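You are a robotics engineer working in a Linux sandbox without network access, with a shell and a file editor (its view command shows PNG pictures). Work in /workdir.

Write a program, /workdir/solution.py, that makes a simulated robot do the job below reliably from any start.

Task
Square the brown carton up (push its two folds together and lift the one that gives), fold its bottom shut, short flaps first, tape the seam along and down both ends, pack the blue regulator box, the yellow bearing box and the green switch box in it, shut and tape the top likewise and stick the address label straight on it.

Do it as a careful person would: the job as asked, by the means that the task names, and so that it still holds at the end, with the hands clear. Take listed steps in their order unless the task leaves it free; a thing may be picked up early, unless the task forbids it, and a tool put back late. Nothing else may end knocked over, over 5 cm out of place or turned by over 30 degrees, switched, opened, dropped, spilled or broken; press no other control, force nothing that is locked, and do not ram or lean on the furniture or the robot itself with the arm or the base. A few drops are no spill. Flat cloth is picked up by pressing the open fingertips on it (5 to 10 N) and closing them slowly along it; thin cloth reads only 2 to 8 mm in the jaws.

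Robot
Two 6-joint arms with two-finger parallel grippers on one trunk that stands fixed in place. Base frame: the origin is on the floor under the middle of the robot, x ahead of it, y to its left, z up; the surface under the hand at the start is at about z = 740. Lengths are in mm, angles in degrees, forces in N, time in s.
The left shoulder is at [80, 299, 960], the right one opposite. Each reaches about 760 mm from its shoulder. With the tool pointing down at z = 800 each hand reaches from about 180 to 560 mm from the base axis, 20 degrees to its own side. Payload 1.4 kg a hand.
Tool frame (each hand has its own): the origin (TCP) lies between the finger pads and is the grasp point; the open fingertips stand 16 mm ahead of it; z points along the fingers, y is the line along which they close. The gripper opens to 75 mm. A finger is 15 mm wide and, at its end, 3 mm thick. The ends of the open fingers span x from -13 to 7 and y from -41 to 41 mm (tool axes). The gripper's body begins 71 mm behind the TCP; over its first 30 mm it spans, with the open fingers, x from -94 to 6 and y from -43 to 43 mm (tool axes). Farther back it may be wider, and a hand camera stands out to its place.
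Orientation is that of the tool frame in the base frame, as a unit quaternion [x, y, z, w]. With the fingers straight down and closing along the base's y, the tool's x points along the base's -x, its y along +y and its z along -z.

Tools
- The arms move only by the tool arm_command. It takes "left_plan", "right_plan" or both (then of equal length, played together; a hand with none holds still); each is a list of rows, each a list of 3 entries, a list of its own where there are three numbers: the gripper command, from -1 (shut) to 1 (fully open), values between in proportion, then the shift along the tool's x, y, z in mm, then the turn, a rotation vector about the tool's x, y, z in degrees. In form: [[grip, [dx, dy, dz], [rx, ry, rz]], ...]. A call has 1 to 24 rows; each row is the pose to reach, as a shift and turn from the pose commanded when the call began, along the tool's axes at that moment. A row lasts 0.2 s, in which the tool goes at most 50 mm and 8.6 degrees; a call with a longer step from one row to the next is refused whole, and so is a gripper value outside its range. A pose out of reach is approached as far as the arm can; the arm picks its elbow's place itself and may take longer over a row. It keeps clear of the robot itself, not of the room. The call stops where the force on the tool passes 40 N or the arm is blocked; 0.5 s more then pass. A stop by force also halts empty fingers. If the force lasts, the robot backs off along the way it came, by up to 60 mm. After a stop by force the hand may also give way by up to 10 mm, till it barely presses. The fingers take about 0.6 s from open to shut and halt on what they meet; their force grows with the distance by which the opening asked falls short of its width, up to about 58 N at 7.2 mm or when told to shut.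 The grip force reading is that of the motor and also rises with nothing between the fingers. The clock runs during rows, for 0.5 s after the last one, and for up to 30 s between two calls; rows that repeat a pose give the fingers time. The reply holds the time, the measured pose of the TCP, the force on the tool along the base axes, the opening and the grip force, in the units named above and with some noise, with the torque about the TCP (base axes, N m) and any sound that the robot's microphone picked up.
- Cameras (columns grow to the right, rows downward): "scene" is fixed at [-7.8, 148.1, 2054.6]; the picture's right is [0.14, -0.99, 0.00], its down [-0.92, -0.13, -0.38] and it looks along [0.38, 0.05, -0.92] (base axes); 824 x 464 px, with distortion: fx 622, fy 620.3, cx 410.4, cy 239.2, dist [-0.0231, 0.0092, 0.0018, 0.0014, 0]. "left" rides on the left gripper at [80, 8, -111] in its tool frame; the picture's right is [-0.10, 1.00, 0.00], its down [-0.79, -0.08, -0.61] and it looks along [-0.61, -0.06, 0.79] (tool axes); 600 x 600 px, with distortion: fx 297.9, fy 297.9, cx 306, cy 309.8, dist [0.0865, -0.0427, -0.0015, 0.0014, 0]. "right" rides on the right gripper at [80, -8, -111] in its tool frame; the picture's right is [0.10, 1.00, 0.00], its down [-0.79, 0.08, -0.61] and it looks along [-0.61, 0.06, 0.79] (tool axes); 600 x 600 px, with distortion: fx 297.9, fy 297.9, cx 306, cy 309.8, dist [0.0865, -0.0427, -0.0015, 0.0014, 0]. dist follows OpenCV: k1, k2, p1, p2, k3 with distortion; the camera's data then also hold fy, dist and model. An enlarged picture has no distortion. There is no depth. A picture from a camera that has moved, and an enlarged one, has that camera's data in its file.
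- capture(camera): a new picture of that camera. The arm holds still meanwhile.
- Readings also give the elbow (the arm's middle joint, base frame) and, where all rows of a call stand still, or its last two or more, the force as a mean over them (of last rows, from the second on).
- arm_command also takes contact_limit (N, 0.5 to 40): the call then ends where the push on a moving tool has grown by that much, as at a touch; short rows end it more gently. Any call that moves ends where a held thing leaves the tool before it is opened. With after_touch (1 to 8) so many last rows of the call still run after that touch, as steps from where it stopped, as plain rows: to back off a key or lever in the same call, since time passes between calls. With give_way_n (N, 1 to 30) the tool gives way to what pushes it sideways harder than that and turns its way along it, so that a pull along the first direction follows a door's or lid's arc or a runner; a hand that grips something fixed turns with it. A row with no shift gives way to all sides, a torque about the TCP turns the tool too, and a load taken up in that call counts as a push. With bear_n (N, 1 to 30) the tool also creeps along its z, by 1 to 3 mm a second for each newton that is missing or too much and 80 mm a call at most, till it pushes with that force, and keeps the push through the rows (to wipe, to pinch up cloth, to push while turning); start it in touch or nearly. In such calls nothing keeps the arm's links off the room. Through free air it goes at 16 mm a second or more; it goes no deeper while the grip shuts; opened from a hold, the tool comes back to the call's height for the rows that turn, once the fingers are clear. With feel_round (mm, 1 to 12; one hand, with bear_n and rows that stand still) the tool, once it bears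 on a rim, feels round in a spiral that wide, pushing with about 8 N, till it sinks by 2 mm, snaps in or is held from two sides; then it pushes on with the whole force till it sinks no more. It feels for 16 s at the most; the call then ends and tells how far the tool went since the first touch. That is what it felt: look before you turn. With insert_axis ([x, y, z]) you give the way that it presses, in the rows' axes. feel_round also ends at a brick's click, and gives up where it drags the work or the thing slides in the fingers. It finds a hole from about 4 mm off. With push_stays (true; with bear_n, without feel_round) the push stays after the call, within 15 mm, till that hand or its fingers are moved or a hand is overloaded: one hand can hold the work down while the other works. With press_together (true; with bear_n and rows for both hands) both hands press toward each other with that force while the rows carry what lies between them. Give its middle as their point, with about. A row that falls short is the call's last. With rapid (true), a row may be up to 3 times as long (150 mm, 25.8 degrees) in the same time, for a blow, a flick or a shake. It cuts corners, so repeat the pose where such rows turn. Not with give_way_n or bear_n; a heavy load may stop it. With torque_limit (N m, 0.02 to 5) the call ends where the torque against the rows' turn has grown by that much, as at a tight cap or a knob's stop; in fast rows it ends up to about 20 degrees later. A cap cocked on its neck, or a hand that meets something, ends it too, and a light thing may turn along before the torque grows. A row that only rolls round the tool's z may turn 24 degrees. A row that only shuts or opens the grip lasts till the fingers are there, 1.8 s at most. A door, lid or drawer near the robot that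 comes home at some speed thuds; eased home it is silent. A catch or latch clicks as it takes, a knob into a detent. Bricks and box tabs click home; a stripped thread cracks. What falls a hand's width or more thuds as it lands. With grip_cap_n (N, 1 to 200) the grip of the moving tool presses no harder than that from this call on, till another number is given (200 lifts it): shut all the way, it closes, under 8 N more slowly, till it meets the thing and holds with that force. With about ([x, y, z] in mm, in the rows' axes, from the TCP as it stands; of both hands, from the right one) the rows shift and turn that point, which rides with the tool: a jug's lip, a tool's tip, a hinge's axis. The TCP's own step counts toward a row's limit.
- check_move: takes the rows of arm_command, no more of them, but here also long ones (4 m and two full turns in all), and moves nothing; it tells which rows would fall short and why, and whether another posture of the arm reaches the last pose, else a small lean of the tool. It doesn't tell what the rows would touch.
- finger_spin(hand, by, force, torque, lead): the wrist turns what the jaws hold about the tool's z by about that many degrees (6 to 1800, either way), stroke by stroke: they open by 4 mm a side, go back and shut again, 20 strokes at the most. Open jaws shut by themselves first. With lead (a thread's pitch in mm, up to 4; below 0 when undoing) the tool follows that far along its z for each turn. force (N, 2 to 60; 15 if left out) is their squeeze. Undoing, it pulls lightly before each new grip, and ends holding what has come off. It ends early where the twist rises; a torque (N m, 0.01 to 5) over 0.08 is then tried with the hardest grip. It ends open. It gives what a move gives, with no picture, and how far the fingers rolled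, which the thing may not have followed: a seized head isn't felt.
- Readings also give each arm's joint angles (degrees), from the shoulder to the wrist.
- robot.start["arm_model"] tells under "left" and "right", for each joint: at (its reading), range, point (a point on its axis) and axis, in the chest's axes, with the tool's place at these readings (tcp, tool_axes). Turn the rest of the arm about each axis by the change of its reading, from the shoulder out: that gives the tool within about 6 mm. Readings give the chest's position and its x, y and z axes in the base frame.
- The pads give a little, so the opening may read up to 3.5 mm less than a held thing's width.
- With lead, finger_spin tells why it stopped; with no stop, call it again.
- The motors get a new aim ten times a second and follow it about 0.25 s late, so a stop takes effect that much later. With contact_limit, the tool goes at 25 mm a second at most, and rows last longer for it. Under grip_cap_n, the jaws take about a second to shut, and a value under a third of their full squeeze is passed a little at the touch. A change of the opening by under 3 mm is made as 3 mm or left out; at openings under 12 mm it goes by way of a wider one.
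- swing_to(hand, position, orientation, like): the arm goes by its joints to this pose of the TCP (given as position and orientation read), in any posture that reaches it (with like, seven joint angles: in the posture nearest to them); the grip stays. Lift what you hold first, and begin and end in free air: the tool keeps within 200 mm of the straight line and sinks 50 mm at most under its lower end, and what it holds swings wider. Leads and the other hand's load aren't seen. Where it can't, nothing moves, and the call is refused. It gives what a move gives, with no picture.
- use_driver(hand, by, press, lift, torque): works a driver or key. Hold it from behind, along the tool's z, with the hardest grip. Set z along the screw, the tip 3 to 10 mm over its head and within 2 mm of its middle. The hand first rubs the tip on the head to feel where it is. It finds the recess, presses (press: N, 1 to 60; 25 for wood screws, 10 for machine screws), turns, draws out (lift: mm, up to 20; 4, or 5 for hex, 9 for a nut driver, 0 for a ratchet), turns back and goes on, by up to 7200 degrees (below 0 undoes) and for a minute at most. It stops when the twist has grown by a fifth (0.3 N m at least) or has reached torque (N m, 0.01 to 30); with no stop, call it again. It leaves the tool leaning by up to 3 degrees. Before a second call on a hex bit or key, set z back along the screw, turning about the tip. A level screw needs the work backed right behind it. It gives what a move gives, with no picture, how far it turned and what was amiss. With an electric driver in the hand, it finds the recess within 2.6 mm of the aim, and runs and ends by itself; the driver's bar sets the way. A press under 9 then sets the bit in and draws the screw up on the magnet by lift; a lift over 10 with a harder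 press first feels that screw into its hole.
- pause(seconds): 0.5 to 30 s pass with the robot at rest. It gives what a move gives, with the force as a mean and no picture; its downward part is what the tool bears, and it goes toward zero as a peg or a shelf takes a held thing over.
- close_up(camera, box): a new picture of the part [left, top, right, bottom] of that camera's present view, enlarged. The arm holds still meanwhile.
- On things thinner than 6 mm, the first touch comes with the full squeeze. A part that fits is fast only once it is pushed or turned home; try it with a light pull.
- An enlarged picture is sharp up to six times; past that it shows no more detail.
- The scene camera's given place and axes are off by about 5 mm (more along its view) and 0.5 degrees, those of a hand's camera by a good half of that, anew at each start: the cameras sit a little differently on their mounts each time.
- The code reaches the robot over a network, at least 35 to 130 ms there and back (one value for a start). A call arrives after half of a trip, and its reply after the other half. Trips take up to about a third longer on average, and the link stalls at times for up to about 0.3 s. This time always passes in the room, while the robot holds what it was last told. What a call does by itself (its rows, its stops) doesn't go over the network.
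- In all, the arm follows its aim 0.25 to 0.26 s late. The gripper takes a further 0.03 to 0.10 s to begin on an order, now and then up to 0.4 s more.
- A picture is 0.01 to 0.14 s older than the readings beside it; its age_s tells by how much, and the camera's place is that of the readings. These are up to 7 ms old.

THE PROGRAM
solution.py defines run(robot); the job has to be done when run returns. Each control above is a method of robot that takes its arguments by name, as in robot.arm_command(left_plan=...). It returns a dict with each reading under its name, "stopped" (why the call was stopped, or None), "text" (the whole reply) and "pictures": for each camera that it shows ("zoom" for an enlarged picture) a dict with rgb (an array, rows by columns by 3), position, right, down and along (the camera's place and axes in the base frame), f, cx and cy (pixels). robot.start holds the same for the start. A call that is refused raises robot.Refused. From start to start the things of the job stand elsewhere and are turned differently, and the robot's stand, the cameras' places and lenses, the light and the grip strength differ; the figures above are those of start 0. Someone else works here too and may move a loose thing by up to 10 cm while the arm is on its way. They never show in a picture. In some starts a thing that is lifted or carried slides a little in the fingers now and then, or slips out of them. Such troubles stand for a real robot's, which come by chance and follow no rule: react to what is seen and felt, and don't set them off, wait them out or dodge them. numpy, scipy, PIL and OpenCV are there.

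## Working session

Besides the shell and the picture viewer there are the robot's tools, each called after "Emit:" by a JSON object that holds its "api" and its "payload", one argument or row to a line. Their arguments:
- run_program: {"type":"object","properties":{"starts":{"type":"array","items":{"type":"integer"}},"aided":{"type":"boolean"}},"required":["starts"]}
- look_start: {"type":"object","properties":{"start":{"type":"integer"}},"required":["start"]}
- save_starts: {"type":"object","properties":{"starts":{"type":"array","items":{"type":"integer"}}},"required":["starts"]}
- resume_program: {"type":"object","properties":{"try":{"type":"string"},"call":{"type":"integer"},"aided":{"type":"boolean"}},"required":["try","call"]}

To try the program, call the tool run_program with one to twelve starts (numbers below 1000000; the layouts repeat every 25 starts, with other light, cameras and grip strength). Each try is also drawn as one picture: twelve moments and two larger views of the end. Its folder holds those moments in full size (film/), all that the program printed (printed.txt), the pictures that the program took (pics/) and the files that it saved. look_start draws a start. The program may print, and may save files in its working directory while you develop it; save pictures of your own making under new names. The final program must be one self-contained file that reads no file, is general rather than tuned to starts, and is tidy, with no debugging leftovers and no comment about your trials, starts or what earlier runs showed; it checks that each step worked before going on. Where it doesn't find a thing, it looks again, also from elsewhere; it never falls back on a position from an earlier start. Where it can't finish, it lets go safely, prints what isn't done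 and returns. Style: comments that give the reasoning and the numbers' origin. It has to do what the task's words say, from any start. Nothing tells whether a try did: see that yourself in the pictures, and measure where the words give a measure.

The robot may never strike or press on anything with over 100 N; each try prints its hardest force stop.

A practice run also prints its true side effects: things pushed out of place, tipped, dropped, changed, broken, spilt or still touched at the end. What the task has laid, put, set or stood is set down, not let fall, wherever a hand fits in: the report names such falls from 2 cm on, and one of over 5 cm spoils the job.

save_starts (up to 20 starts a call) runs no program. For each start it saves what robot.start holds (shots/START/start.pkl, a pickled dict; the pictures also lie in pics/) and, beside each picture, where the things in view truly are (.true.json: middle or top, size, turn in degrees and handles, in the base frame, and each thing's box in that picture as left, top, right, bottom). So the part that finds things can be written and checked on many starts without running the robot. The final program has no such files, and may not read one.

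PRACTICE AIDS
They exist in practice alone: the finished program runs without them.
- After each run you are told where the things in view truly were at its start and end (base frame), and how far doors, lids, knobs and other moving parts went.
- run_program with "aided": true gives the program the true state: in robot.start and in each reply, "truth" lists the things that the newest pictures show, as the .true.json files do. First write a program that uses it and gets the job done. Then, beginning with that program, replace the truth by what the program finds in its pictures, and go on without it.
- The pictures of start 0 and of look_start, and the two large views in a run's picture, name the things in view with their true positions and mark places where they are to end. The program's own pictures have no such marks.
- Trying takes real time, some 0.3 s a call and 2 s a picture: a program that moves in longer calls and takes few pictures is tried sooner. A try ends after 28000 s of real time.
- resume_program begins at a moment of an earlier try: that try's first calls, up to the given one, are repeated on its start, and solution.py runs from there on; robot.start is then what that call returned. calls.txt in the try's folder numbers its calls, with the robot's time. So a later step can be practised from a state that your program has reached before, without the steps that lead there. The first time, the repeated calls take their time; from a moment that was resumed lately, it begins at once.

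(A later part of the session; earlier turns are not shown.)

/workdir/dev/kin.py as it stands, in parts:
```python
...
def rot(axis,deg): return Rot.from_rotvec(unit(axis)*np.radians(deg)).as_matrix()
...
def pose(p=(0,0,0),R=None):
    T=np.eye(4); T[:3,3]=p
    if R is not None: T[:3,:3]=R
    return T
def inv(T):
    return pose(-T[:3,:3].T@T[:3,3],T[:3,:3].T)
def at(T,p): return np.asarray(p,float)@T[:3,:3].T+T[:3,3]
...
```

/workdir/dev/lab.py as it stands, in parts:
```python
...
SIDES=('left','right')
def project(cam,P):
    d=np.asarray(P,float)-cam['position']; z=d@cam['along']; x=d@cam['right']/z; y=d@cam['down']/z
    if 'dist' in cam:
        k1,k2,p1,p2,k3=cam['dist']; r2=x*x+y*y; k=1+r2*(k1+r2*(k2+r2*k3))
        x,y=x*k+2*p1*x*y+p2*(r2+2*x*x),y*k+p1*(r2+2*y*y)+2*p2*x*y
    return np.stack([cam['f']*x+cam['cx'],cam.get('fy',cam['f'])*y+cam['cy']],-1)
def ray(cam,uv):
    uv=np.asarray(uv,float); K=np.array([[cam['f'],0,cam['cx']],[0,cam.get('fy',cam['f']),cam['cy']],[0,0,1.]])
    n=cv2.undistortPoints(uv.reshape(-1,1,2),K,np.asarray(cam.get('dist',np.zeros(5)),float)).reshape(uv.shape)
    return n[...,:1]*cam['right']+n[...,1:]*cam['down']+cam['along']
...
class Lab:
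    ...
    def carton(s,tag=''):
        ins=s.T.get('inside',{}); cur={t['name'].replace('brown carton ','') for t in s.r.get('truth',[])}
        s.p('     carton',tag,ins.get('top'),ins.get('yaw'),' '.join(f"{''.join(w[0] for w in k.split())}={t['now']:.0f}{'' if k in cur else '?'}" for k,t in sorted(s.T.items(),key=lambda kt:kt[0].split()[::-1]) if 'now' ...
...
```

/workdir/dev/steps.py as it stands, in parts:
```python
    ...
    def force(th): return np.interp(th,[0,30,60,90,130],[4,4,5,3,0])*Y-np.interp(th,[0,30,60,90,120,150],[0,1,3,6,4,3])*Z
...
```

```bash
mkdir -p /workdir/src; cd /workdir/dev; cat > t_col.py <<'E'
from lab import *
import json
def samp(c,P):
    d=(P-c['position'])@c['along']; u=project(c,P); h,w=c['rgb'].shape[:2]
    ok=(d>0)&(u[:,0]>2)&(u[:,0]<w-2)&(u[:,1]>2)&(u[:,1]<(h-2 if h!=600 else 270)); u=np.round(u[ok]).astype(int)
    return cv2.GaussianBlur(c['rgb'],(0,0),.8)[u[:,1],u[:,0]].astype(float)
def ab(v): l=np.log(v+3); return np.stack([l[...,0]-l[...,2],l[...,1]-(l[...,0]+l[...,2])/2],-1)
np.set_printoptions(precision=2)
for i in range(25):
    d=pickle.load(open(f'../shots/{i}/start.pkl','rb')); T={t['name']:t for t in json.load(open(f'../shots/{i}/pics/000_scene.true.json'))}
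    t=T['brown carton inside']; R=rot(Z,t['yaw']+90); F=pose(np.r_[t['top'][:2],740]+R@[45,0,0],R)
    g=np.mgrid[-120:121:15,-270:101:15].reshape(2,-1).T; P=at(F,np.c_[g,np.full(len(g),10)])
    g=np.mgrid[-100:190:10,-340:180:10].reshape(2,-1).T; g=g[(g[:,0]>155)|(g[:,1]>140)|(g[:,1]<-310)]; Q=at(F,np.c_[g,np.zeros(len(g))])
    out=[]
    for k in ('scene','left','right'):
        c=d['pictures'][k]; A,B=samp(c,P),samp(c,Q)
        if len(A)<20 or len(B)<20: out.append('-'); continue
        B=B[B.mean(1)>.7*np.percentile(B.mean(1),75)]; grey=np.median(B,0); A=A[(ab(A)[:,0]>ab(grey)[0]+.25)&(A.mean(1)>.5*grey.mean())]
        if len(A)<5: out.append('-'); continue
        out.append(f"{grey.astype(int)} {np.median(ab(A),0)-ab(grey)} l{np.median(A.mean(1))/grey.mean():.2f}")
    print(i,*out,sep=' | ')
E
python3 t_col.py
python3 - <<'E'
import sys; sys.path.insert(0,'/workdir/dev')
from lab import *
np.set_printoptions(precision=2)
for run,C in (('008_start0',pose((455,175,740))),):
  for f in sorted(glob.glob(f'/workdir/runs/{run}/s*_cal.pkl'))[::2]:
    d=pickle.load(open(f,'rb')); im=cv2.imread(f[:-3]+'png')[...,::-1]; c=d['cam']
    side=min(SIDES,key=lambda k:np.linalg.norm(c['position']-d['r'][k+'_position'])); T=pose(d['r'][side+'_position'],Rot.from_quat(d['r'][side+'_orientation']).as_matrix())
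    u=project(c,at(C,[[60,-150,12],[-80,30,12],[175,-60,0]])).astype(int)
    print(side,at(inv(T),c['position']),[im[v-2:v+3,x-2:x+3].mean((0,1)).astype(int).tolist() if 3<x<597 and 3<v<300 else None for x,v in u])
E
```

```text
right [  80.02   -6.65 -112.95] [[191, 152, 103], [163, 128, 86], [194, 154, 104]]
right [  79.32   -7.12 -112.03] [[175, 138, 92], [184, 144, 97], [176, 170, 161]]
right [  78.89   -7.69 -111.64] [[186, 146, 98], [188, 148, 101], [181, 175, 166]]
right [  78.99   -6.86 -112.03] [[206, 164, 113], [187, 147, 98], [214, 169, 116]]
right [  79.36   -7.11 -112.17] [[197, 155, 105], [190, 149, 101], [156, 130, 101]]
right [  79.38   -8.62 -112.35] [[196, 155, 105], [186, 146, 97], None]
right [  80.49   -6.53 -112.03] [[186, 147, 100], None, [190, 156, 118]]
left [  80.42    7.61 -110.9 ] [[199, 156, 111], [194, 153, 107], [188, 182, 181]]
left [  80.07    8.58 -111.  ] [[202, 160, 114], [199, 157, 112], None]
left [  79.77    7.53 -110.8 ] [[196, 155, 109], [190, 150, 107], [185, 179, 178]]
left [  80.43    8.4  -111.15] [[186, 147, 106], [184, 145, 103], [38, 36, 35]]
left [  80.04    7.49 -110.59] [[198, 156, 111], None, None]
left [  80.11    8.19 -110.73] [[193, 152, 107], [182, 143, 101], [181, 175, 174]]
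left [  80.51    8.17 -110.59] [[178, 140, 99], [134, 102, 73], None]Traceback (most recent call last):
  File "/workdir/dev/t_col.py", line 10, in <module>
    d=pickle.load(open(f'../shots/{i}/start.pkl','rb')); T={t['name']:t for t in json.load(open(f'../shots/{i}/pics/000_scene.true.json'))}
                                                            ~^^^^^^^^
TypeError: string indices must be integers, not 'str'
```

```bash
cd /workdir/dev; python3 -c "
import json; d=json.load(open('../shots/0/pics/000_scene.true.json')); print(list(d.keys()))"; sed -i "s/000_scene.true.json'))}/000_scene.true.json'))['things']}/" t_col.py; python3 t_col.py
```

```text
['time_s', 'things']
0 | [164 166 163] [0.55 0.06] l0.81 | [170 164 164] [0.54 0.07] l0.84 | -
1 | [127 118 114] [0.57 0.05] l0.76 | [147 147 149] [0.56 0.06] l0.80 | [157 148 149] [0.54 0.07] l0.70
2 | [169 157 139] [0.54 0.06] l0.87 | - | -
3 | [238 235 220] [0.63 0.07] l0.51 | [134 129 115] [0.55 0.06] l0.99 | [191 182 167] [0.57 0.06] l0.69
4 | [149 144 139] [0.55 0.06] l0.83 | [141 128 119] [0.56 0.05] l0.78 | [167 157 154] [0.57 0.06] l0.68
5 | [140 139 128] [0.57 0.06] l0.80 | [131 125 112] [0.55 0.06] l1.03 | [180 171 159] [0.56 0.06] l0.76
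6 | [138 133 126] [0.5  0.06] l0.94 | [137 129 122] [0.55 0.06] l0.89 | [152 147 137] [0.54 0.07] l0.95
7 | [127 123 119] [0.55 0.05] l0.88 | - | -
8 | [132 125 115] [0.55 0.06] l0.87 | - | -
9 | [163 138 114] [0.55 0.06] l0.80 | - | [167 161 146] [0.55 0.06] l0.73
10 | [155 152 145] [0.55 0.07] l0.84 | - | -
11 | [141 127 113] [0.55 0.06] l0.88 | [148 140 131] [0.56 0.06] l0.81 | -
12 | [159 144 133] [0.55 0.05] l0.83 | [168 160 155] [0.58 0.06] l0.76 | [157 146 138] [0.58 0.06] l0.80
13 | [122 124 124] [0.53 0.06] l0.93 | [123 127 126] [0.61 0.04] l1.09 | -
14 | [139 140 136] [0.54 0.06] l0.91 | - | -
15 | [178 177 169] [0.53 0.06] l0.87 | [179 177 168] [0.52 0.06] l0.86 | [184 184 177] [0.51 0.06] l0.90
16 | [148 148 140] [0.53 0.06] l0.87 | - | -
17 | [147 142 133] [0.55 0.05] l0.85 | - | -
18 | [139 125 112] [0.53 0.05] l0.85 | - | [123 117 114] [0.56 0.07] l0.88
19 | [154 149 138] [0.52 0.05] l0.87 | - | -
20 | [139 134 131] [0.55 0.06] l0.79 | [138 136 136] [0.54 0.06] l0.91 | -
21 | [138 138 130] [0.55 0.05] l0.86 | [162 157 148] [0.54 0.07] l0.87 | -
22 | [136 123 112] [0.53 0.06] l0.89 | - | -
23 | [182 180 177] [0.52 0.06] l0.87 | - | -
24 | [176 169 162] [0.54 0.06] l0.87 | - | -
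```

```bash
cd /workdir/dev; cat > t_tips.py <<'E'
from lab import *
np.set_printoptions(precision=1)
out={k:[] for k in SIDES}; tiles=[]
for i in range(25):
    d=pickle.load(open(f'../shots/{i}/start.pkl','rb'))
    for k in SIDES:
        T=pose(d[k+'_position'],Rot.from_quat(d[k+'_orientation']).as_matrix()); c=d['pictures'][k]; g=cv2.GaussianBlur(c['rgb'].mean(-1),(0,0),.6); res=[]
        for sg in (-1,1):
            u=project(c,at(T,(3,39*sg,16))); x,y=np.round(u).astype(int); w=g[y-25:y+35,x-30:x+30]
            if i<6: t=cv2.resize(c['rgb'][y-25:y+35,x-30:x+30,::-1],None,fx=4,fy=4,interpolation=cv2.INTER_CUBIC); cv2.circle(t,(120,100),3,(0,0,255),-1); tiles.append(t)
            hi=np.median(w[:12]); lo=np.percentile(w,10)
            if hi<2.2*lo or w[:8].min()<(hi+lo)/2: continue
            n,lab=cv2.connectedComponents((w<(hi+lo)/2).astype(np.uint8)); m=lab==np.bincount(lab[-1][lab[-1]>0]).argmax(); ys,xs=np.nonzero(m); top=ys.min()
            if top<3: continue
            p=np.array([xs[ys<=top+2].mean()+x-30,top-.5+y-25]); r=ray(c,p)@T[:3,:3]; o=at(inv(T),c['position']); res.append(o+r*(16-o[2])/r[2])
        if len(res)==2: out[k].append(np.r_[(res[0]+res[1])[:2]/2,(res[1]-res[0])[:2]])
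for k in SIDES: a=np.array(out[k]); print(k,len(a),np.median(a,0),a.mean(0),a.std(0)); print(a.T)
cv2.imwrite('../tmp/m.png',np.vstack([np.hstack(tiles[j*8:j*8+8]) for j in range(3)]))
E
python3 t_tips.py
```

```text
left 7 [ 5.9 -0.5 -0.2 78.7] [ 5.8 -0.2 -0.2 77.7] [1.1 1.9 0.6 2.4]
[[ 7.7  4.3  4.6  6.8  5.9  6.3  4.9]
 [ 2.8 -2.7 -1.8 -0.5 -0.5 -0.8  2.5]
 [-0.7  0.6  0.7 -0.5 -1.  -0.  -0.2]
 [74.7 73.4 78.7 78.  79.  79.4 80.5]]
right 7 [ 4.3  0.2 -0.1 81.5] [ 4.6 -0.6  1.5 79.6] [2.7 1.6 2.4 6.7]
[[ 7.4  1.7  4.8  3.5  9.2  1.3  4.3]
 [ 0.4  0.6  0.9 -2.1 -3.7 -0.7  0.2]
 [ 0.7 -0.1 -0.3 -0.1  5.2 -0.3  5.4]
 [81.2 82.1 81.8 80.7 63.7 81.5 86.3]]
```

View /workdir/tmp/m.png

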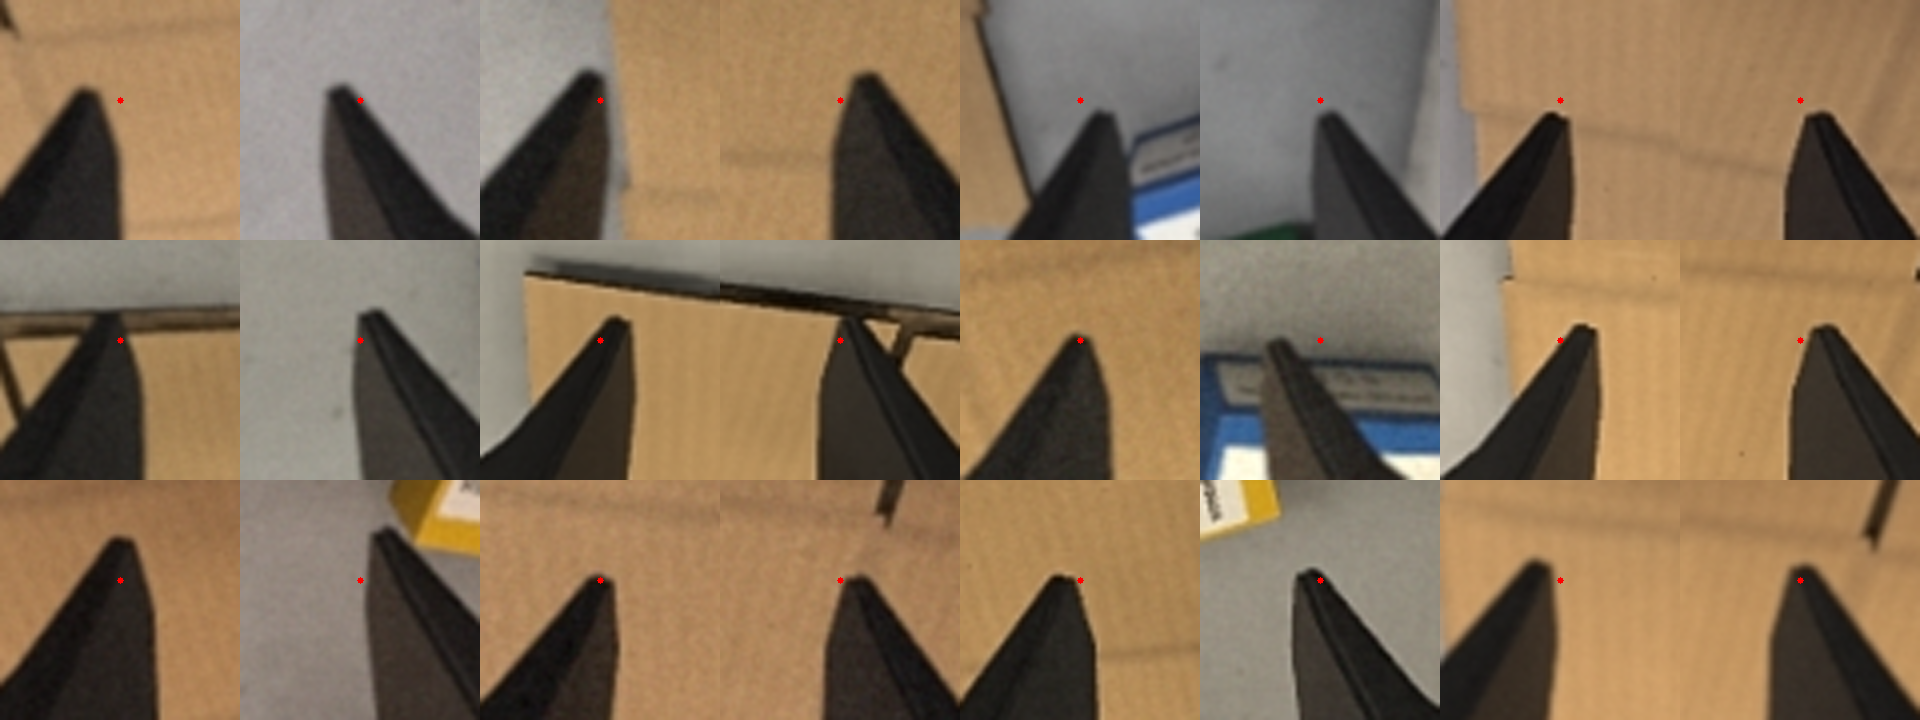

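```bash
cd /workdir; ls runs/00[1-7]_start0/s*.png runs/01[0-4]_start0/s*gun*.png 2>/dev/null | head -40; cd dev; cat > t_col2.py <<'E'
from lab import *
import json
tiles=[]
def rect(c,T,z,hx,hy,s=2):
    g=np.mgrid[hx:-hx:-1/s,hy:-hy:-1/s]; P=at(T,np.stack([g[0],g[1],np.full(g[0].shape,z)],-1)); u=project(c,P).astype(np.float32)
    return cv2.remap(c['rgb'][...,::-1].copy(),u[...,0],u[...,1],cv2.INTER_CUBIC)
for i in (0,2,4,6,9,13,15,21):
    d=pickle.load(open(f'../shots/{i}/start.pkl','rb')); T={t['name']:t for t in json.load(open(f'../shots/{i}/pics/000_scene.true.json'))['things']}
    c=d['pictures']['scene']; col=[]
    for n,z,hx in (('red tape gun',27,170),('address label',0,80),('blue regulator box',20,45),('yellow bearing box',15,45),('green switch box',17,45)):
        if n not in T: col.append(np.zeros((int(hx*2*1.25+.5),225,3),np.uint8)); continue
        t=T[n]; col.append(rect(c,pose(t['centre'],rot(Z,t['yaw'])),z,hx,90,1.25))
    tiles.append(np.vstack(col))
h=min(len(t) for t in tiles); cv2.imwrite('../tmp/m.png',np.hstack([t[:h] for t in tiles]))
E
python3 t_col2.py
```

```text
runs/006_start0/s003_above.png
runs/006_start0/s004_r.png
runs/006_start0/s005_l.png
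runs/006_start0/s008_r.png
runs/006_start0/s009_l.png
runs/006_start0/s016_push.png
runs/006_start0/s017_r.png
runs/006_start0/s018_l.png
runs/007_start0/s022_r.png
runs/007_start0/s023_l.png
runs/007_start0/s028_a.png
runs/007_start0/s033_a.png
```

View /workdir/tmp/m.png

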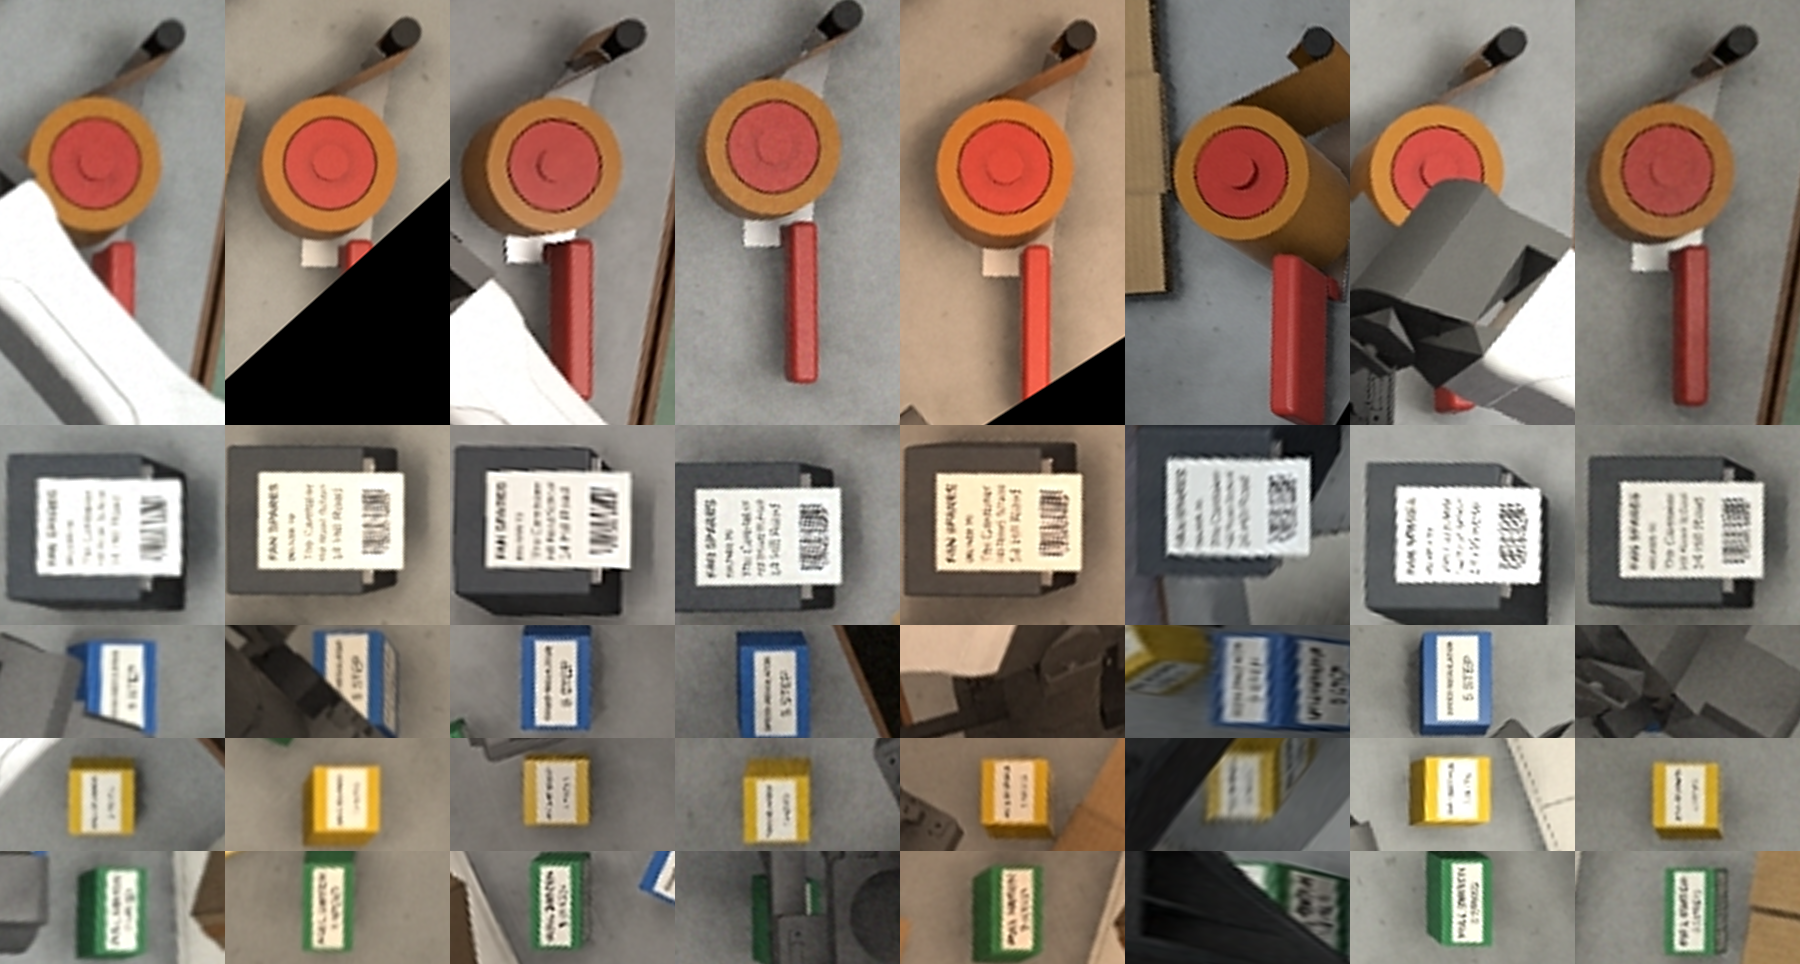

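```bash
cd /workdir/dev; cat > t_col3.py <<'E'
from lab import *
import json
np.set_printoptions(precision=2)
def ab(v): l=np.log(v+4); return np.stack([l[...,0]-l[...,2],l[...,1]-(l[...,0]+l[...,2])/2],-1)
S={}
for i in range(25):
    d=pickle.load(open(f'../shots/{i}/start.pkl','rb')); T={t['name']:t for t in json.load(open(f'../shots/{i}/pics/000_scene.true.json'))['things']}
    c=d['pictures']['scene']; im=cv2.GaussianBlur(c['rgb'].astype(np.float32),(0,0),.7); A=ab(im)
    t=T['brown carton inside']; R=rot(Z,t['yaw']+90); F=pose(np.r_[t['top'][:2],740]+R@[45,0,0],R)
    g=np.mgrid[-120:121:15,-270:101:15].reshape(2,-1).T; u=project(c,at(F,np.c_[g,np.full(len(g),10)])).astype(int); u=u[(u[:,0]>0)&(u[:,0]<824)&(u[:,1]>0)&(u[:,1]<464)]; v=A[u[:,1],u[:,0]]; A=A-(np.median(v[v[:,0]>.45],0)-[.55,.06])
    for n in ('red tape gun','blue regulator box','yellow bearing box','green switch box'):
        if n in T:
            x0,y0,x1,y1=T[n]['box']; v=A[max(y0,0):y1,max(x0,0):x1].reshape(-1,2); l=im[max(y0,0):y1,max(x0,0):x1].mean(-1).ravel(); m=np.hypot(v[:,0],2*v[:,1])>.4
            S.setdefault(n,[]).append(np.c_[v[m],l[m]])
im=np.full((800,1100,3),255,np.uint8)
for (n,v),col in zip(S.items(),((0,0,255),(255,0,0),(0,200,230),(0,160,0))):
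    v=np.vstack(v); print(n,np.percentile(v,[10,50,90],0).T)
    for p in v[::max(1,len(v)//4000)]: cv2.circle(im,(int(450+p[0]*250),int(450-p[1]*400)),1,col,-1)
for a in np.arange(-1.5,2.6,.5): cv2.line(im,(int(450+a*250),0),(int(450+a*250),800),(200,200,200)); cv2.putText(im,f'{a}',(int(450+a*250),790),0,.5,0)
for b in np.arange(-.75,1.1,.25): cv2.line(im,(0,int(450-b*400)),(1100,int(450-b*400)),(200,200,200)); cv2.putText(im,f'{b}',(0,int(450-b*400)),0,.5,0)
f='../runs/063_start0/'; fs=sorted(glob.glob(f+'s*free.png'))[0]; p=cv2.imread(fs); q=cv2.imread(sorted(glob.glob('../runs/050_start0/s*end_right.png'))[0])
def show(p,g):
    A=ab(cv2.GaussianBlur(p[...,::-1].astype(np.float32),(0,0),.7))-ab(np.array(g,float))
    return np.hstack([p,cv2.applyColorMap(np.clip(A[...,0]*200,0,255).astype(np.uint8),cv2.COLORMAP_JET),cv2.applyColorMap(np.clip(128+(A[...,1]-.11*A[...,0])*1000,0,255).astype(np.uint8),cv2.COLORMAP_JET)])
a,b=show(p,(164,166,163)),show(q,(176,170,161)); r=lambda x,w: cv2.resize(x,(w,int(x.shape[0]*w/x.shape[1])),interpolation=cv2.INTER_AREA)
cv2.imwrite('../tmp/m.png',np.vstack([r(a,1500),r(b,1500),np.pad(r(im,700),((0,0),(0,800),(0,0)))]))
E
python3 t_col3.py
```

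```text
Traceback (most recent call last):
  File "/workdir/dev/t_col3.py", line 13, in <module>
    x0,y0,x1,y1=T[n]['box']; v=A[max(y0,0):y1,max(x0,0):x1].reshape(-1,2); l=im[max(y0,0):y1,max(x0,0):x1].mean(-1).ravel(); m=np.hypot(v[:,0],2*v[:,1])>.4
                ~~~~^^^^^^^
KeyError: 'box'
```

View /workdir/tmp/m.png

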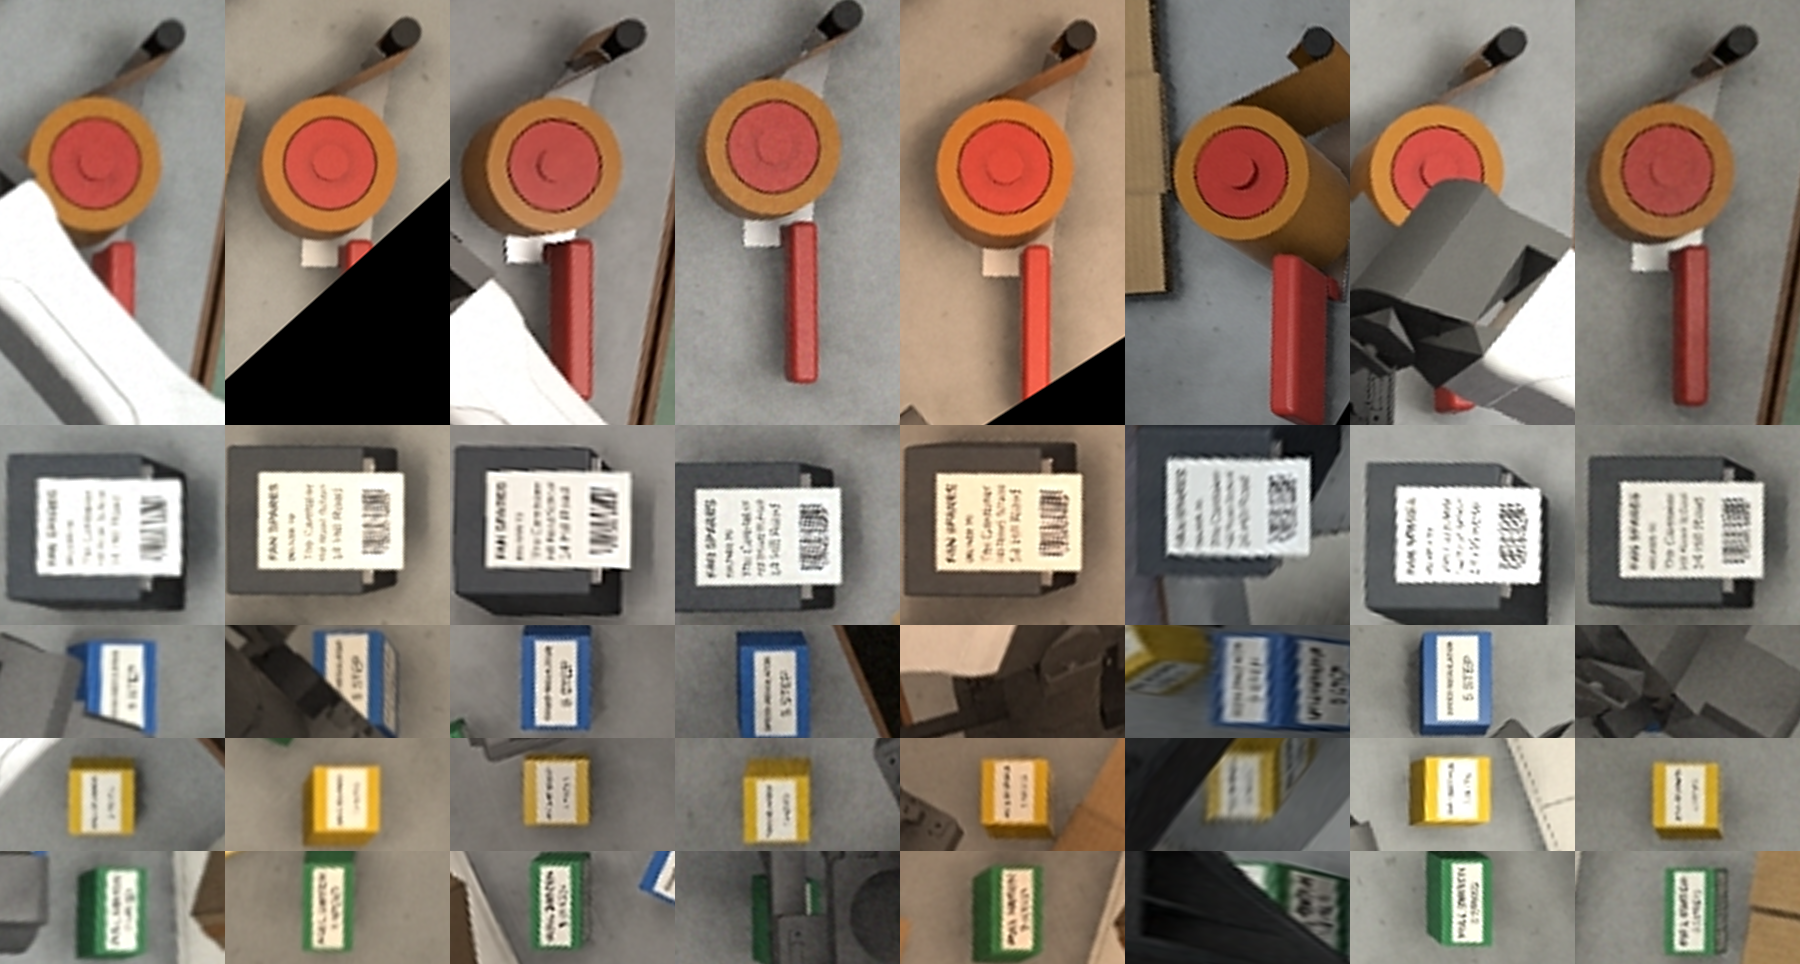

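```bash
cd /workdir/dev; sed -i "s/if n in T:/if 'box' in T.get(n,{}):/" t_col3.py; python3 t_col3.py
```

```text
red tape gun [[  0.52   0.93   1.17]
 [ -0.41  -0.02   0.15]
 [ 50.37  98.37 124.6 ]]
blue regulator box [[ -0.98  -0.76  -0.46]
 [ -0.04  -0.02   0.02]
 [ 47.48  81.56 108.37]]
yellow bearing box [[  0.44   0.86   1.33]
 [  0.12   0.27   0.46]
 [ 70.05 128.3  176.97]]
green switch box [[ -0.18  -0.1   -0.03]
 [  0.23   0.38   0.49]
 [ 40.67  78.56 112.75]]
```

View /workdir/tmp/m.png

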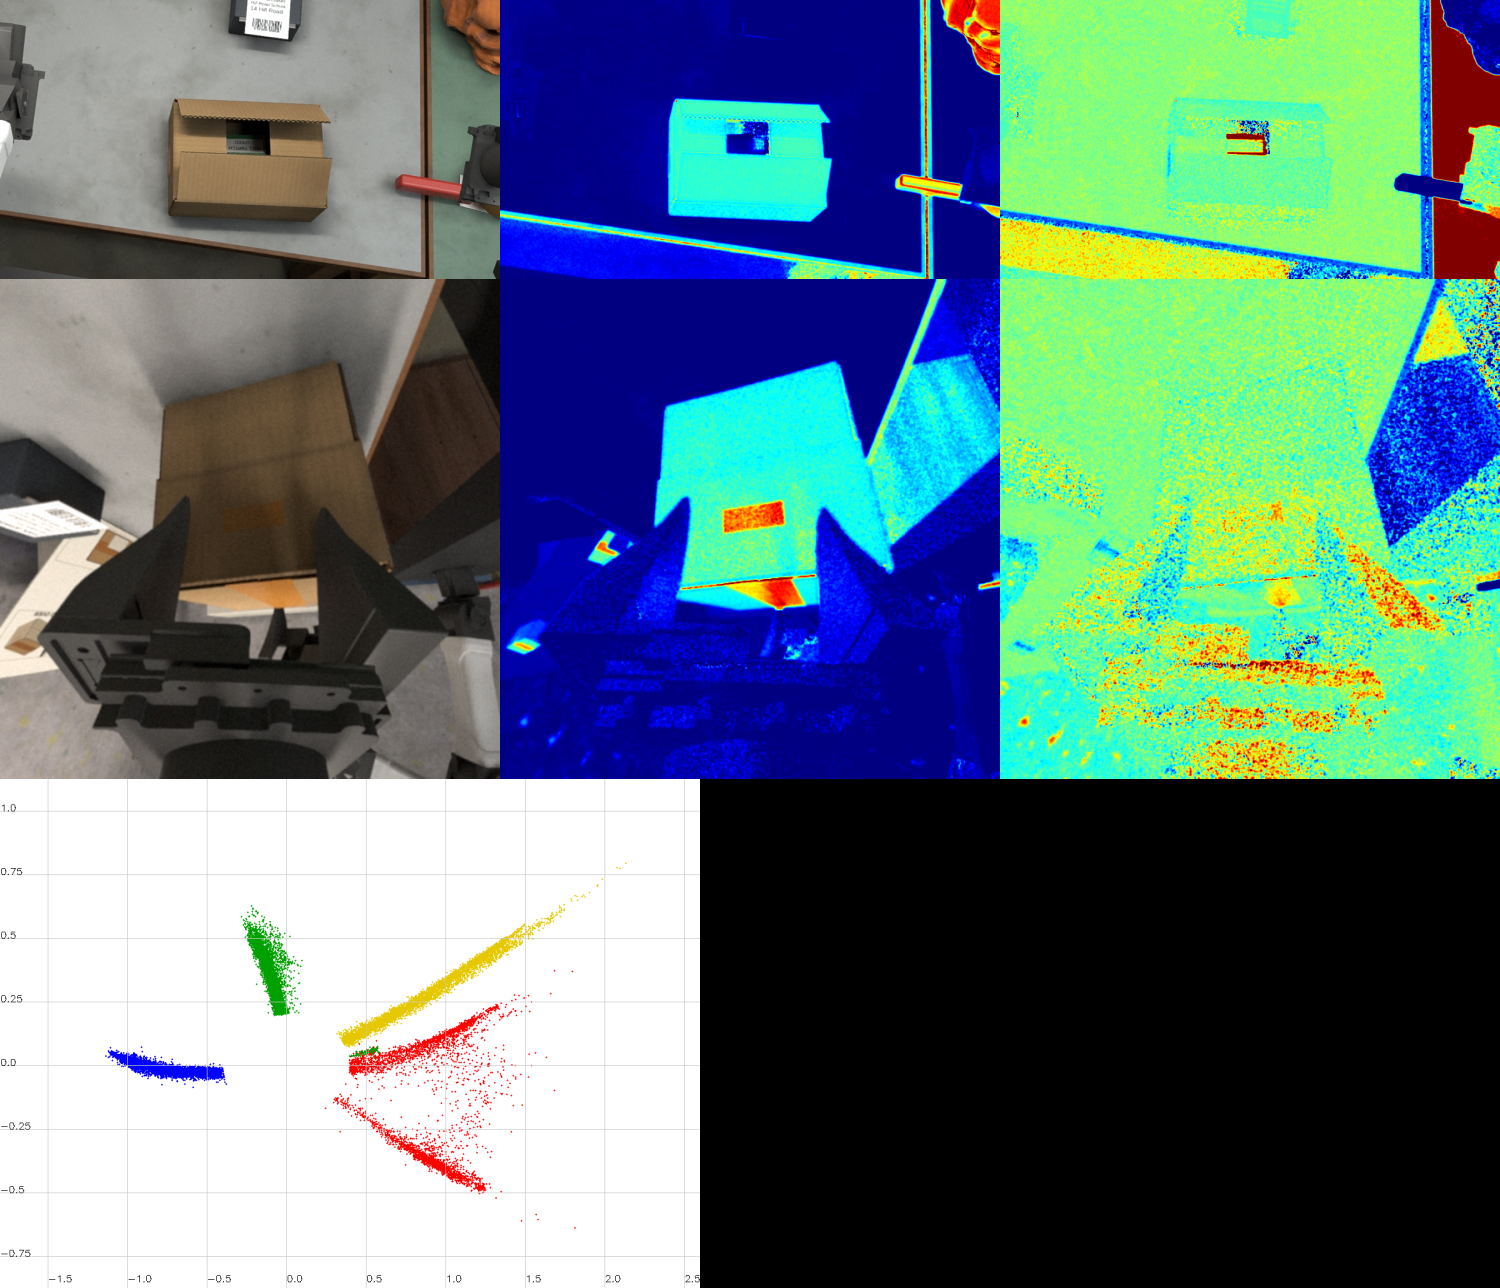

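```bash
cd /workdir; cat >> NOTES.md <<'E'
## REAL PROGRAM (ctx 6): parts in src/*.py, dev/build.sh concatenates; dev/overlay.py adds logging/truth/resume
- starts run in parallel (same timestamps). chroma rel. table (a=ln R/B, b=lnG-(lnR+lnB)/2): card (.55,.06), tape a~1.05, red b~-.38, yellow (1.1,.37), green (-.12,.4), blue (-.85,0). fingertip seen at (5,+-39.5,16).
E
cat > src/a_geometry.py <<'E'
"""Square up a flat carton, tape its bottom, pack three boxes, tape its top and label it.

Lengths are in mm, angles in degrees and forces in N. Poses are 4 x 4 matrices in the base
frame unless a name says otherwise.

Three ideas carry the program:
  * The arms' readings are off by up to 2.5 degrees a joint, so they and the cameras are first
    calibrated on the flat carton. All plans are made in that true space.
  * The arms are soft and feel little. A force is made by commanding the pose that the joints'
    stiffness needs for it (see `pressing`), not by feedback.
  * Things are found by fitting the outline of a model to their colour in several pictures.
    Every step looks before it acts and looks again to see that it worked.
"""
import itertools

import cv2
import numpy as np
from scipy.spatial.transform import Rotation

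SIDES = ("left", "right")
SIGN = {"left": 1, "right": -1}  # the side of the base's y on which an arm stands
TABLE = 740.0  # height of the table, from the robot's description
X, Y, Z = np.eye(3)


class Setback(Exception):
    """Something went other than planned; the step may look again and start over."""


# ---------------------------------------------------------------------------- geometry

def sind(a):
    return np.sin(np.radians(a))


def cosd(a):
    return np.cos(np.radians(a))


def norm(v):
    return np.linalg.norm(v, axis=-1)


def unit(v):
    v = np.asarray(v, float)
    return v / (norm(v)[..., None] + 1e-12)


def wrap(angle, period=360):
    return (angle + period / 2) % period - period / 2


def ramp(value, zero, one):
    """A soft threshold: 0 at `zero`, 1 at `one`."""
    return np.clip((value - zero) / (one - zero), 0, 1)


def rot(axis, angle):
    """The matrix of a turn about a unit axis."""
    x, y, z = axis
    k = np.array([[0, -z, y], [z, 0, -x], [-y, x, 0]])
    return np.eye(3) + sind(angle) * k + (1 - cosd(angle)) * k @ k


def rot_by(vector):
    return rot(unit(vector), norm(vector))


def turn_of(R):
    return np.degrees(Rotation.from_matrix(R).as_rotvec())


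def pose(p=(0, 0, 0), R=None):
    T = np.eye(4)
    T[:3, 3] = p
    if R is not None:
        T[:3, :3] = R
    return T


def spot(x, y, yaw=0, z=TABLE):
    """A level frame."""
    return pose((x, y, z), rot(Z, yaw))


def raised(T, height):
    return pose((0, 0, height)) @ T


def inverse(T):
    return pose(-T[:3, :3].T @ T[:3, 3], T[:3, :3].T)


def at(T, points):
    return np.asarray(points, float) @ T[:3, :3].T + T[:3, 3]


def yaw_of(T):
    return np.degrees(np.arctan2(T[1, 0], T[0, 0]))


def axes(z, x):
    """The orientation with this z axis and its x axis as near to `x` as can be."""
    z = unit(z)
    x = unit(x - np.dot(x, z) * z)
    return np.column_stack([x, np.cross(z, x), z])


def blend(A, B, t):
    turn = turn_of(B[:3, :3] @ A[:3, :3].T)
    return pose(A[:3, 3] * (1 - t) + B[:3, 3] * t, rot_by(turn * t) @ A[:3, :3])


def gap(A, B):
    """Distance and angle between two poses."""
    return norm(A[:3, 3] - B[:3, 3]), norm(turn_of(A[:3, :3].T @ B[:3, :3]))


DOWN = axes(-Z, -X)  # fingers straight down, closing along the base's y
E
cat > src/b_arms.py <<'E'


# ---------------------------------------------------------------------------- kinematics
# From robot.start["arm_model"]: a base turn, three parallel joints, a wrist yaw and a roll.
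# The readings' third entry is no joint and is left out.

UPPER_ARM, FOREARM, WRIST_LINK = 264.0, 252.2, 74.0
ELBOW_CROOK = 13.76  # the forearm's bend: the arm is straight at this elbow reading
WRIST_TO_TCP = np.array([44.3, 0, 166.0])
LOWEST = np.array([-148, -88, ELBOW_CROOK + 8, -88, 2, -118])
HIGHEST = np.array([173, 118, 175, 88, 178, 118])
# N m per radian, from how far the joints trail under the tape gun's weight.
STIFFNESS = np.array([80, 80, 80, 10, 10, 10.0])

FINGERTIP = (-3, 0, 16)  # the middle of the fingers' ends, in the tool frame
FINGER_BACK = (7, 0, 16)  # the end of their straight side; the other side slopes away


def arm_base(side):
    return np.array([60.0, 300 * SIGN[side], 960])


def links(side, q):
    """The tool's pose, and the places of shoulder, elbow and the two wrist joints."""
    s = -SIGN[side]
    heading = rot(Z, s * q[0])
    pitch = q[1] + q[2] + q[3]
    points = [arm_base(side) + 20 * heading[:, 0]]
    for length, a in ((UPPER_ARM, q[1]), (FOREARM, q[1] + q[2] - ELBOW_CROOK), (WRIST_LINK, pitch)):
        points.append(points[-1] + length * (sind(a) * heading[:, 0] + cosd(a) * Z))
    R = heading @ rot(Y, pitch) @ rot(X, s * (q[4] - 90)) @ rot(Z, s * q[5])
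    return pose(points[-1] + R @ WRIST_TO_TCP, R), np.array(points)


def tool_at(side, q):
    return links(side, q)[0]


def joints_for(side, T):
    """The elbow-up joint angles for a pose. Out of reach, the elbow comes out past straight."""
    s = -SIGN[side]
    wrist = at(T, -WRIST_TO_TCP) - arm_base(side)
    heading = np.degrees(np.arctan2(wrist[1], wrist[0]))
    R = rot(Z, -heading) @ T[:3, :3]
    pitch = wrap(np.degrees(np.arctan2(R[0, 2], R[2, 2])) - 150) + 150
    yaw = -np.degrees(np.arcsin(np.clip(R[1, 2], -1, 1)))
    rest = (rot(Y, pitch) @ rot(X, yaw)).T @ R
    roll = np.degrees(np.arctan2(rest[1, 0], rest[0, 0]))
    out = norm(wrist[:2]) - 20 - WRIST_LINK * sind(pitch)
    up = wrist[2] - WRIST_LINK * cosd(pitch)
    span = np.hypot(out, up)
    bend = np.arccos(np.clip((span ** 2 - UPPER_ARM ** 2 - FOREARM ** 2)
                             / (2 * UPPER_ARM * FOREARM), -1, 1))
    shoulder = np.degrees(np.arctan2(out, up)
                          - np.arctan2(FOREARM * np.sin(bend), UPPER_ARM + FOREARM * np.cos(bend)))
    elbow = np.degrees(bend) + ELBOW_CROOK
    too_far = max(0, span - UPPER_ARM - FOREARM)
    return np.array([s * heading, shoulder, elbow - too_far / 4, pitch - shoulder - elbow,
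                     90 + s * yaw, s * roll])


def margin(side, T):
    """Degrees left to the nearest joint's end at this pose; below 0 it is out of reach."""
    q = joints_for(side, T)
    return min((q - LOWEST).min(), (HIGHEST - q).min())


def with_point(place, R, point=FINGERTIP):
    """The pose of this orientation that brings a point of the tool to a place."""
    return pose(np.asarray(place, float) - R @ point, R)


def bearing(side, T, *loads):
    """The command that leaves the soft arm at T under outer loads, each (place, force)."""
    q = joints_for(side, T)
    here = tool_at(side, q)
    torque = np.zeros(6)
    for i, step in enumerate(np.eye(6) * 0.01):
        moved = tool_at(side, q + step) @ inverse(here)
        work = sum((at(moved, place) - place) @ force for place, force in loads)
        torque[i] = work / 1000 / np.radians(0.01)
    return tool_at(side, q - np.degrees(torque / STIFFNESS)) @ inverse(here) @ T


def pressing(side, T, force, point=FINGERTIP):
    """The command with which a point of the tool, held up at T, pushes with this force."""
    return bearing(side, T, (at(T, point), -np.asarray(force, float)))


def leaned(side, T):
    """T with the fingers tipped outward as little as it takes to come within reach."""
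    outward = unit((T[:3, 3] - arm_base(side)) * (1, 1, 0))
    for lean in range(0, 61, 3):
        tipped = pose(T[:3, 3], rot(np.cross(outward, Z), lean) @ T[:3, :3])
        if margin(side, tipped) > 5:
            return tipped
    return T


def hand_balls(opening):
    """Balls (x, y, z, radius) that cover the gripper, in the tool frame."""
    half = opening / 2
    return np.array([ball for s in (1, -1) for ball in (
        (-3, s * (half + 2), 7, 12), (-9, s * (half + 5), -15, 19), (-22, s * (half + 8), -43, 30),
        (-18, s * 28, -80, 30), (-68, s * 25, -78, 30))] + [(-44, 0, -118, 36)])


CAMERA_BALLS = np.array([(80, 0, -125, 22), (50, 0, -135, 13), (20, 0, -140, 15)])


def moved_balls(T, balls):
    return np.c_[at(T, balls[:, :3]), balls[:, 3]]


def arm_balls(side, q):
    """Balls that cover an arm from the shoulder to the wrist."""
    shoulder, elbow, pitch_joint, yaw_joint = links(side, q)[1]
    centres = np.vstack([np.linspace(shoulder, elbow, 5), np.linspace(elbow, pitch_joint, 6)[1:],
                         yaw_joint])
    return np.c_[centres, [55] * 5 + [45] * 4 + [50, 48]]


def clearance(balls, blocks, others):
    """The least room between balls and the table, blocks (pose, half sizes) and other balls."""
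    room = [balls[:, 2] - TABLE, (norm(balls[:, None, :3] - others[:, :3]) - others[:, 3]).min(1)]
    for T, half in blocks:
        beyond = np.abs(at(inverse(T), balls[:, :3])) - half
        room.append(norm(np.maximum(beyond, 0)) + np.minimum(beyond.max(1), 0))
    return (np.min(room, axis=0) - balls[:, 3]).min()


# ---------------------------------------------------------------------------- moving the arms

def other(side):
    return SIDES[side == "left"]


def both(make):
    """A pose or a list of poses for each hand, as the arguments of a move."""
    return {side: make(side) for side in SIDES}


# Beside the work and above the open carton, with the cameras turned toward it.
REST = both(lambda side: pose((355, 265 * SIGN[side], 1020), rot(Z, -72 * SIGN[side])
                              @ rot(Y, -20) @ DOWN @ rot(Z, 0)))


class Arms:
    """Moves the hands to true poses, keeping count of what the robot was last told."""

    ROW = 0.2  # s a row lasts

    def __init__(self, robot, calibration):
        self.robot, self.calibration = robot, calibration
        self.reading = robot.start
        self.aim = both(self.read)  # commands are relative to the last one, so it has to be known
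        self.adrift = set(SIDES)  # hands whose aim is known only to within the joints' friction
        self.jaws = both(self.opening)
        self.carried = both(lambda side: np.zeros((0, 4)))  # balls round a held thing
        self.blocks = {}  # what stands in the way, by name
        self.heard = ""

    def call(self, name, **arguments):
        try:
            reply = getattr(self.robot, name)(**arguments)
        except self.robot.Refused as refusal:
            raise Setback(f"the robot refused: {refusal}")
        if "left_position" in reply:
            self.reading = reply
        self.heard += reply["text"].partition("heard")[2]
        return reply

    def read(self, side):
        turn = Rotation.from_quat(self.reading[side + "_orientation"]).as_matrix()
        return pose(self.reading[side + "_position"], turn)

    def read_joints(self, side):
        return np.delete(self.reading[side + "_joint angles"], 2)

    def opening(self, side):
        return self.reading[side + "_opening"]

    def true_joints(self, side):
        return self.read_joints(side) + self.calibration.offsets(side)

    def where(self, side):
        """Where the tool truly is."""
        return self.calibration.correction(side, self.read_joints(side)) @ self.read(side)

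    def goal(self, side):
        """Where the tool would truly be if nothing held it back."""
        return self.calibration.correction(side, joints_for(side, self.aim[side])) @ self.aim[side]

    def command(self, side, T):
        """What the robot has to be told for a true pose; cut back to the joints' ranges."""
        q = joints_for(side, T) - self.calibration.offsets(side)
        return tool_at(side, np.clip(q, LOWEST + 0.5, HIGHEST - 0.5))

    def balls(self, side, q):
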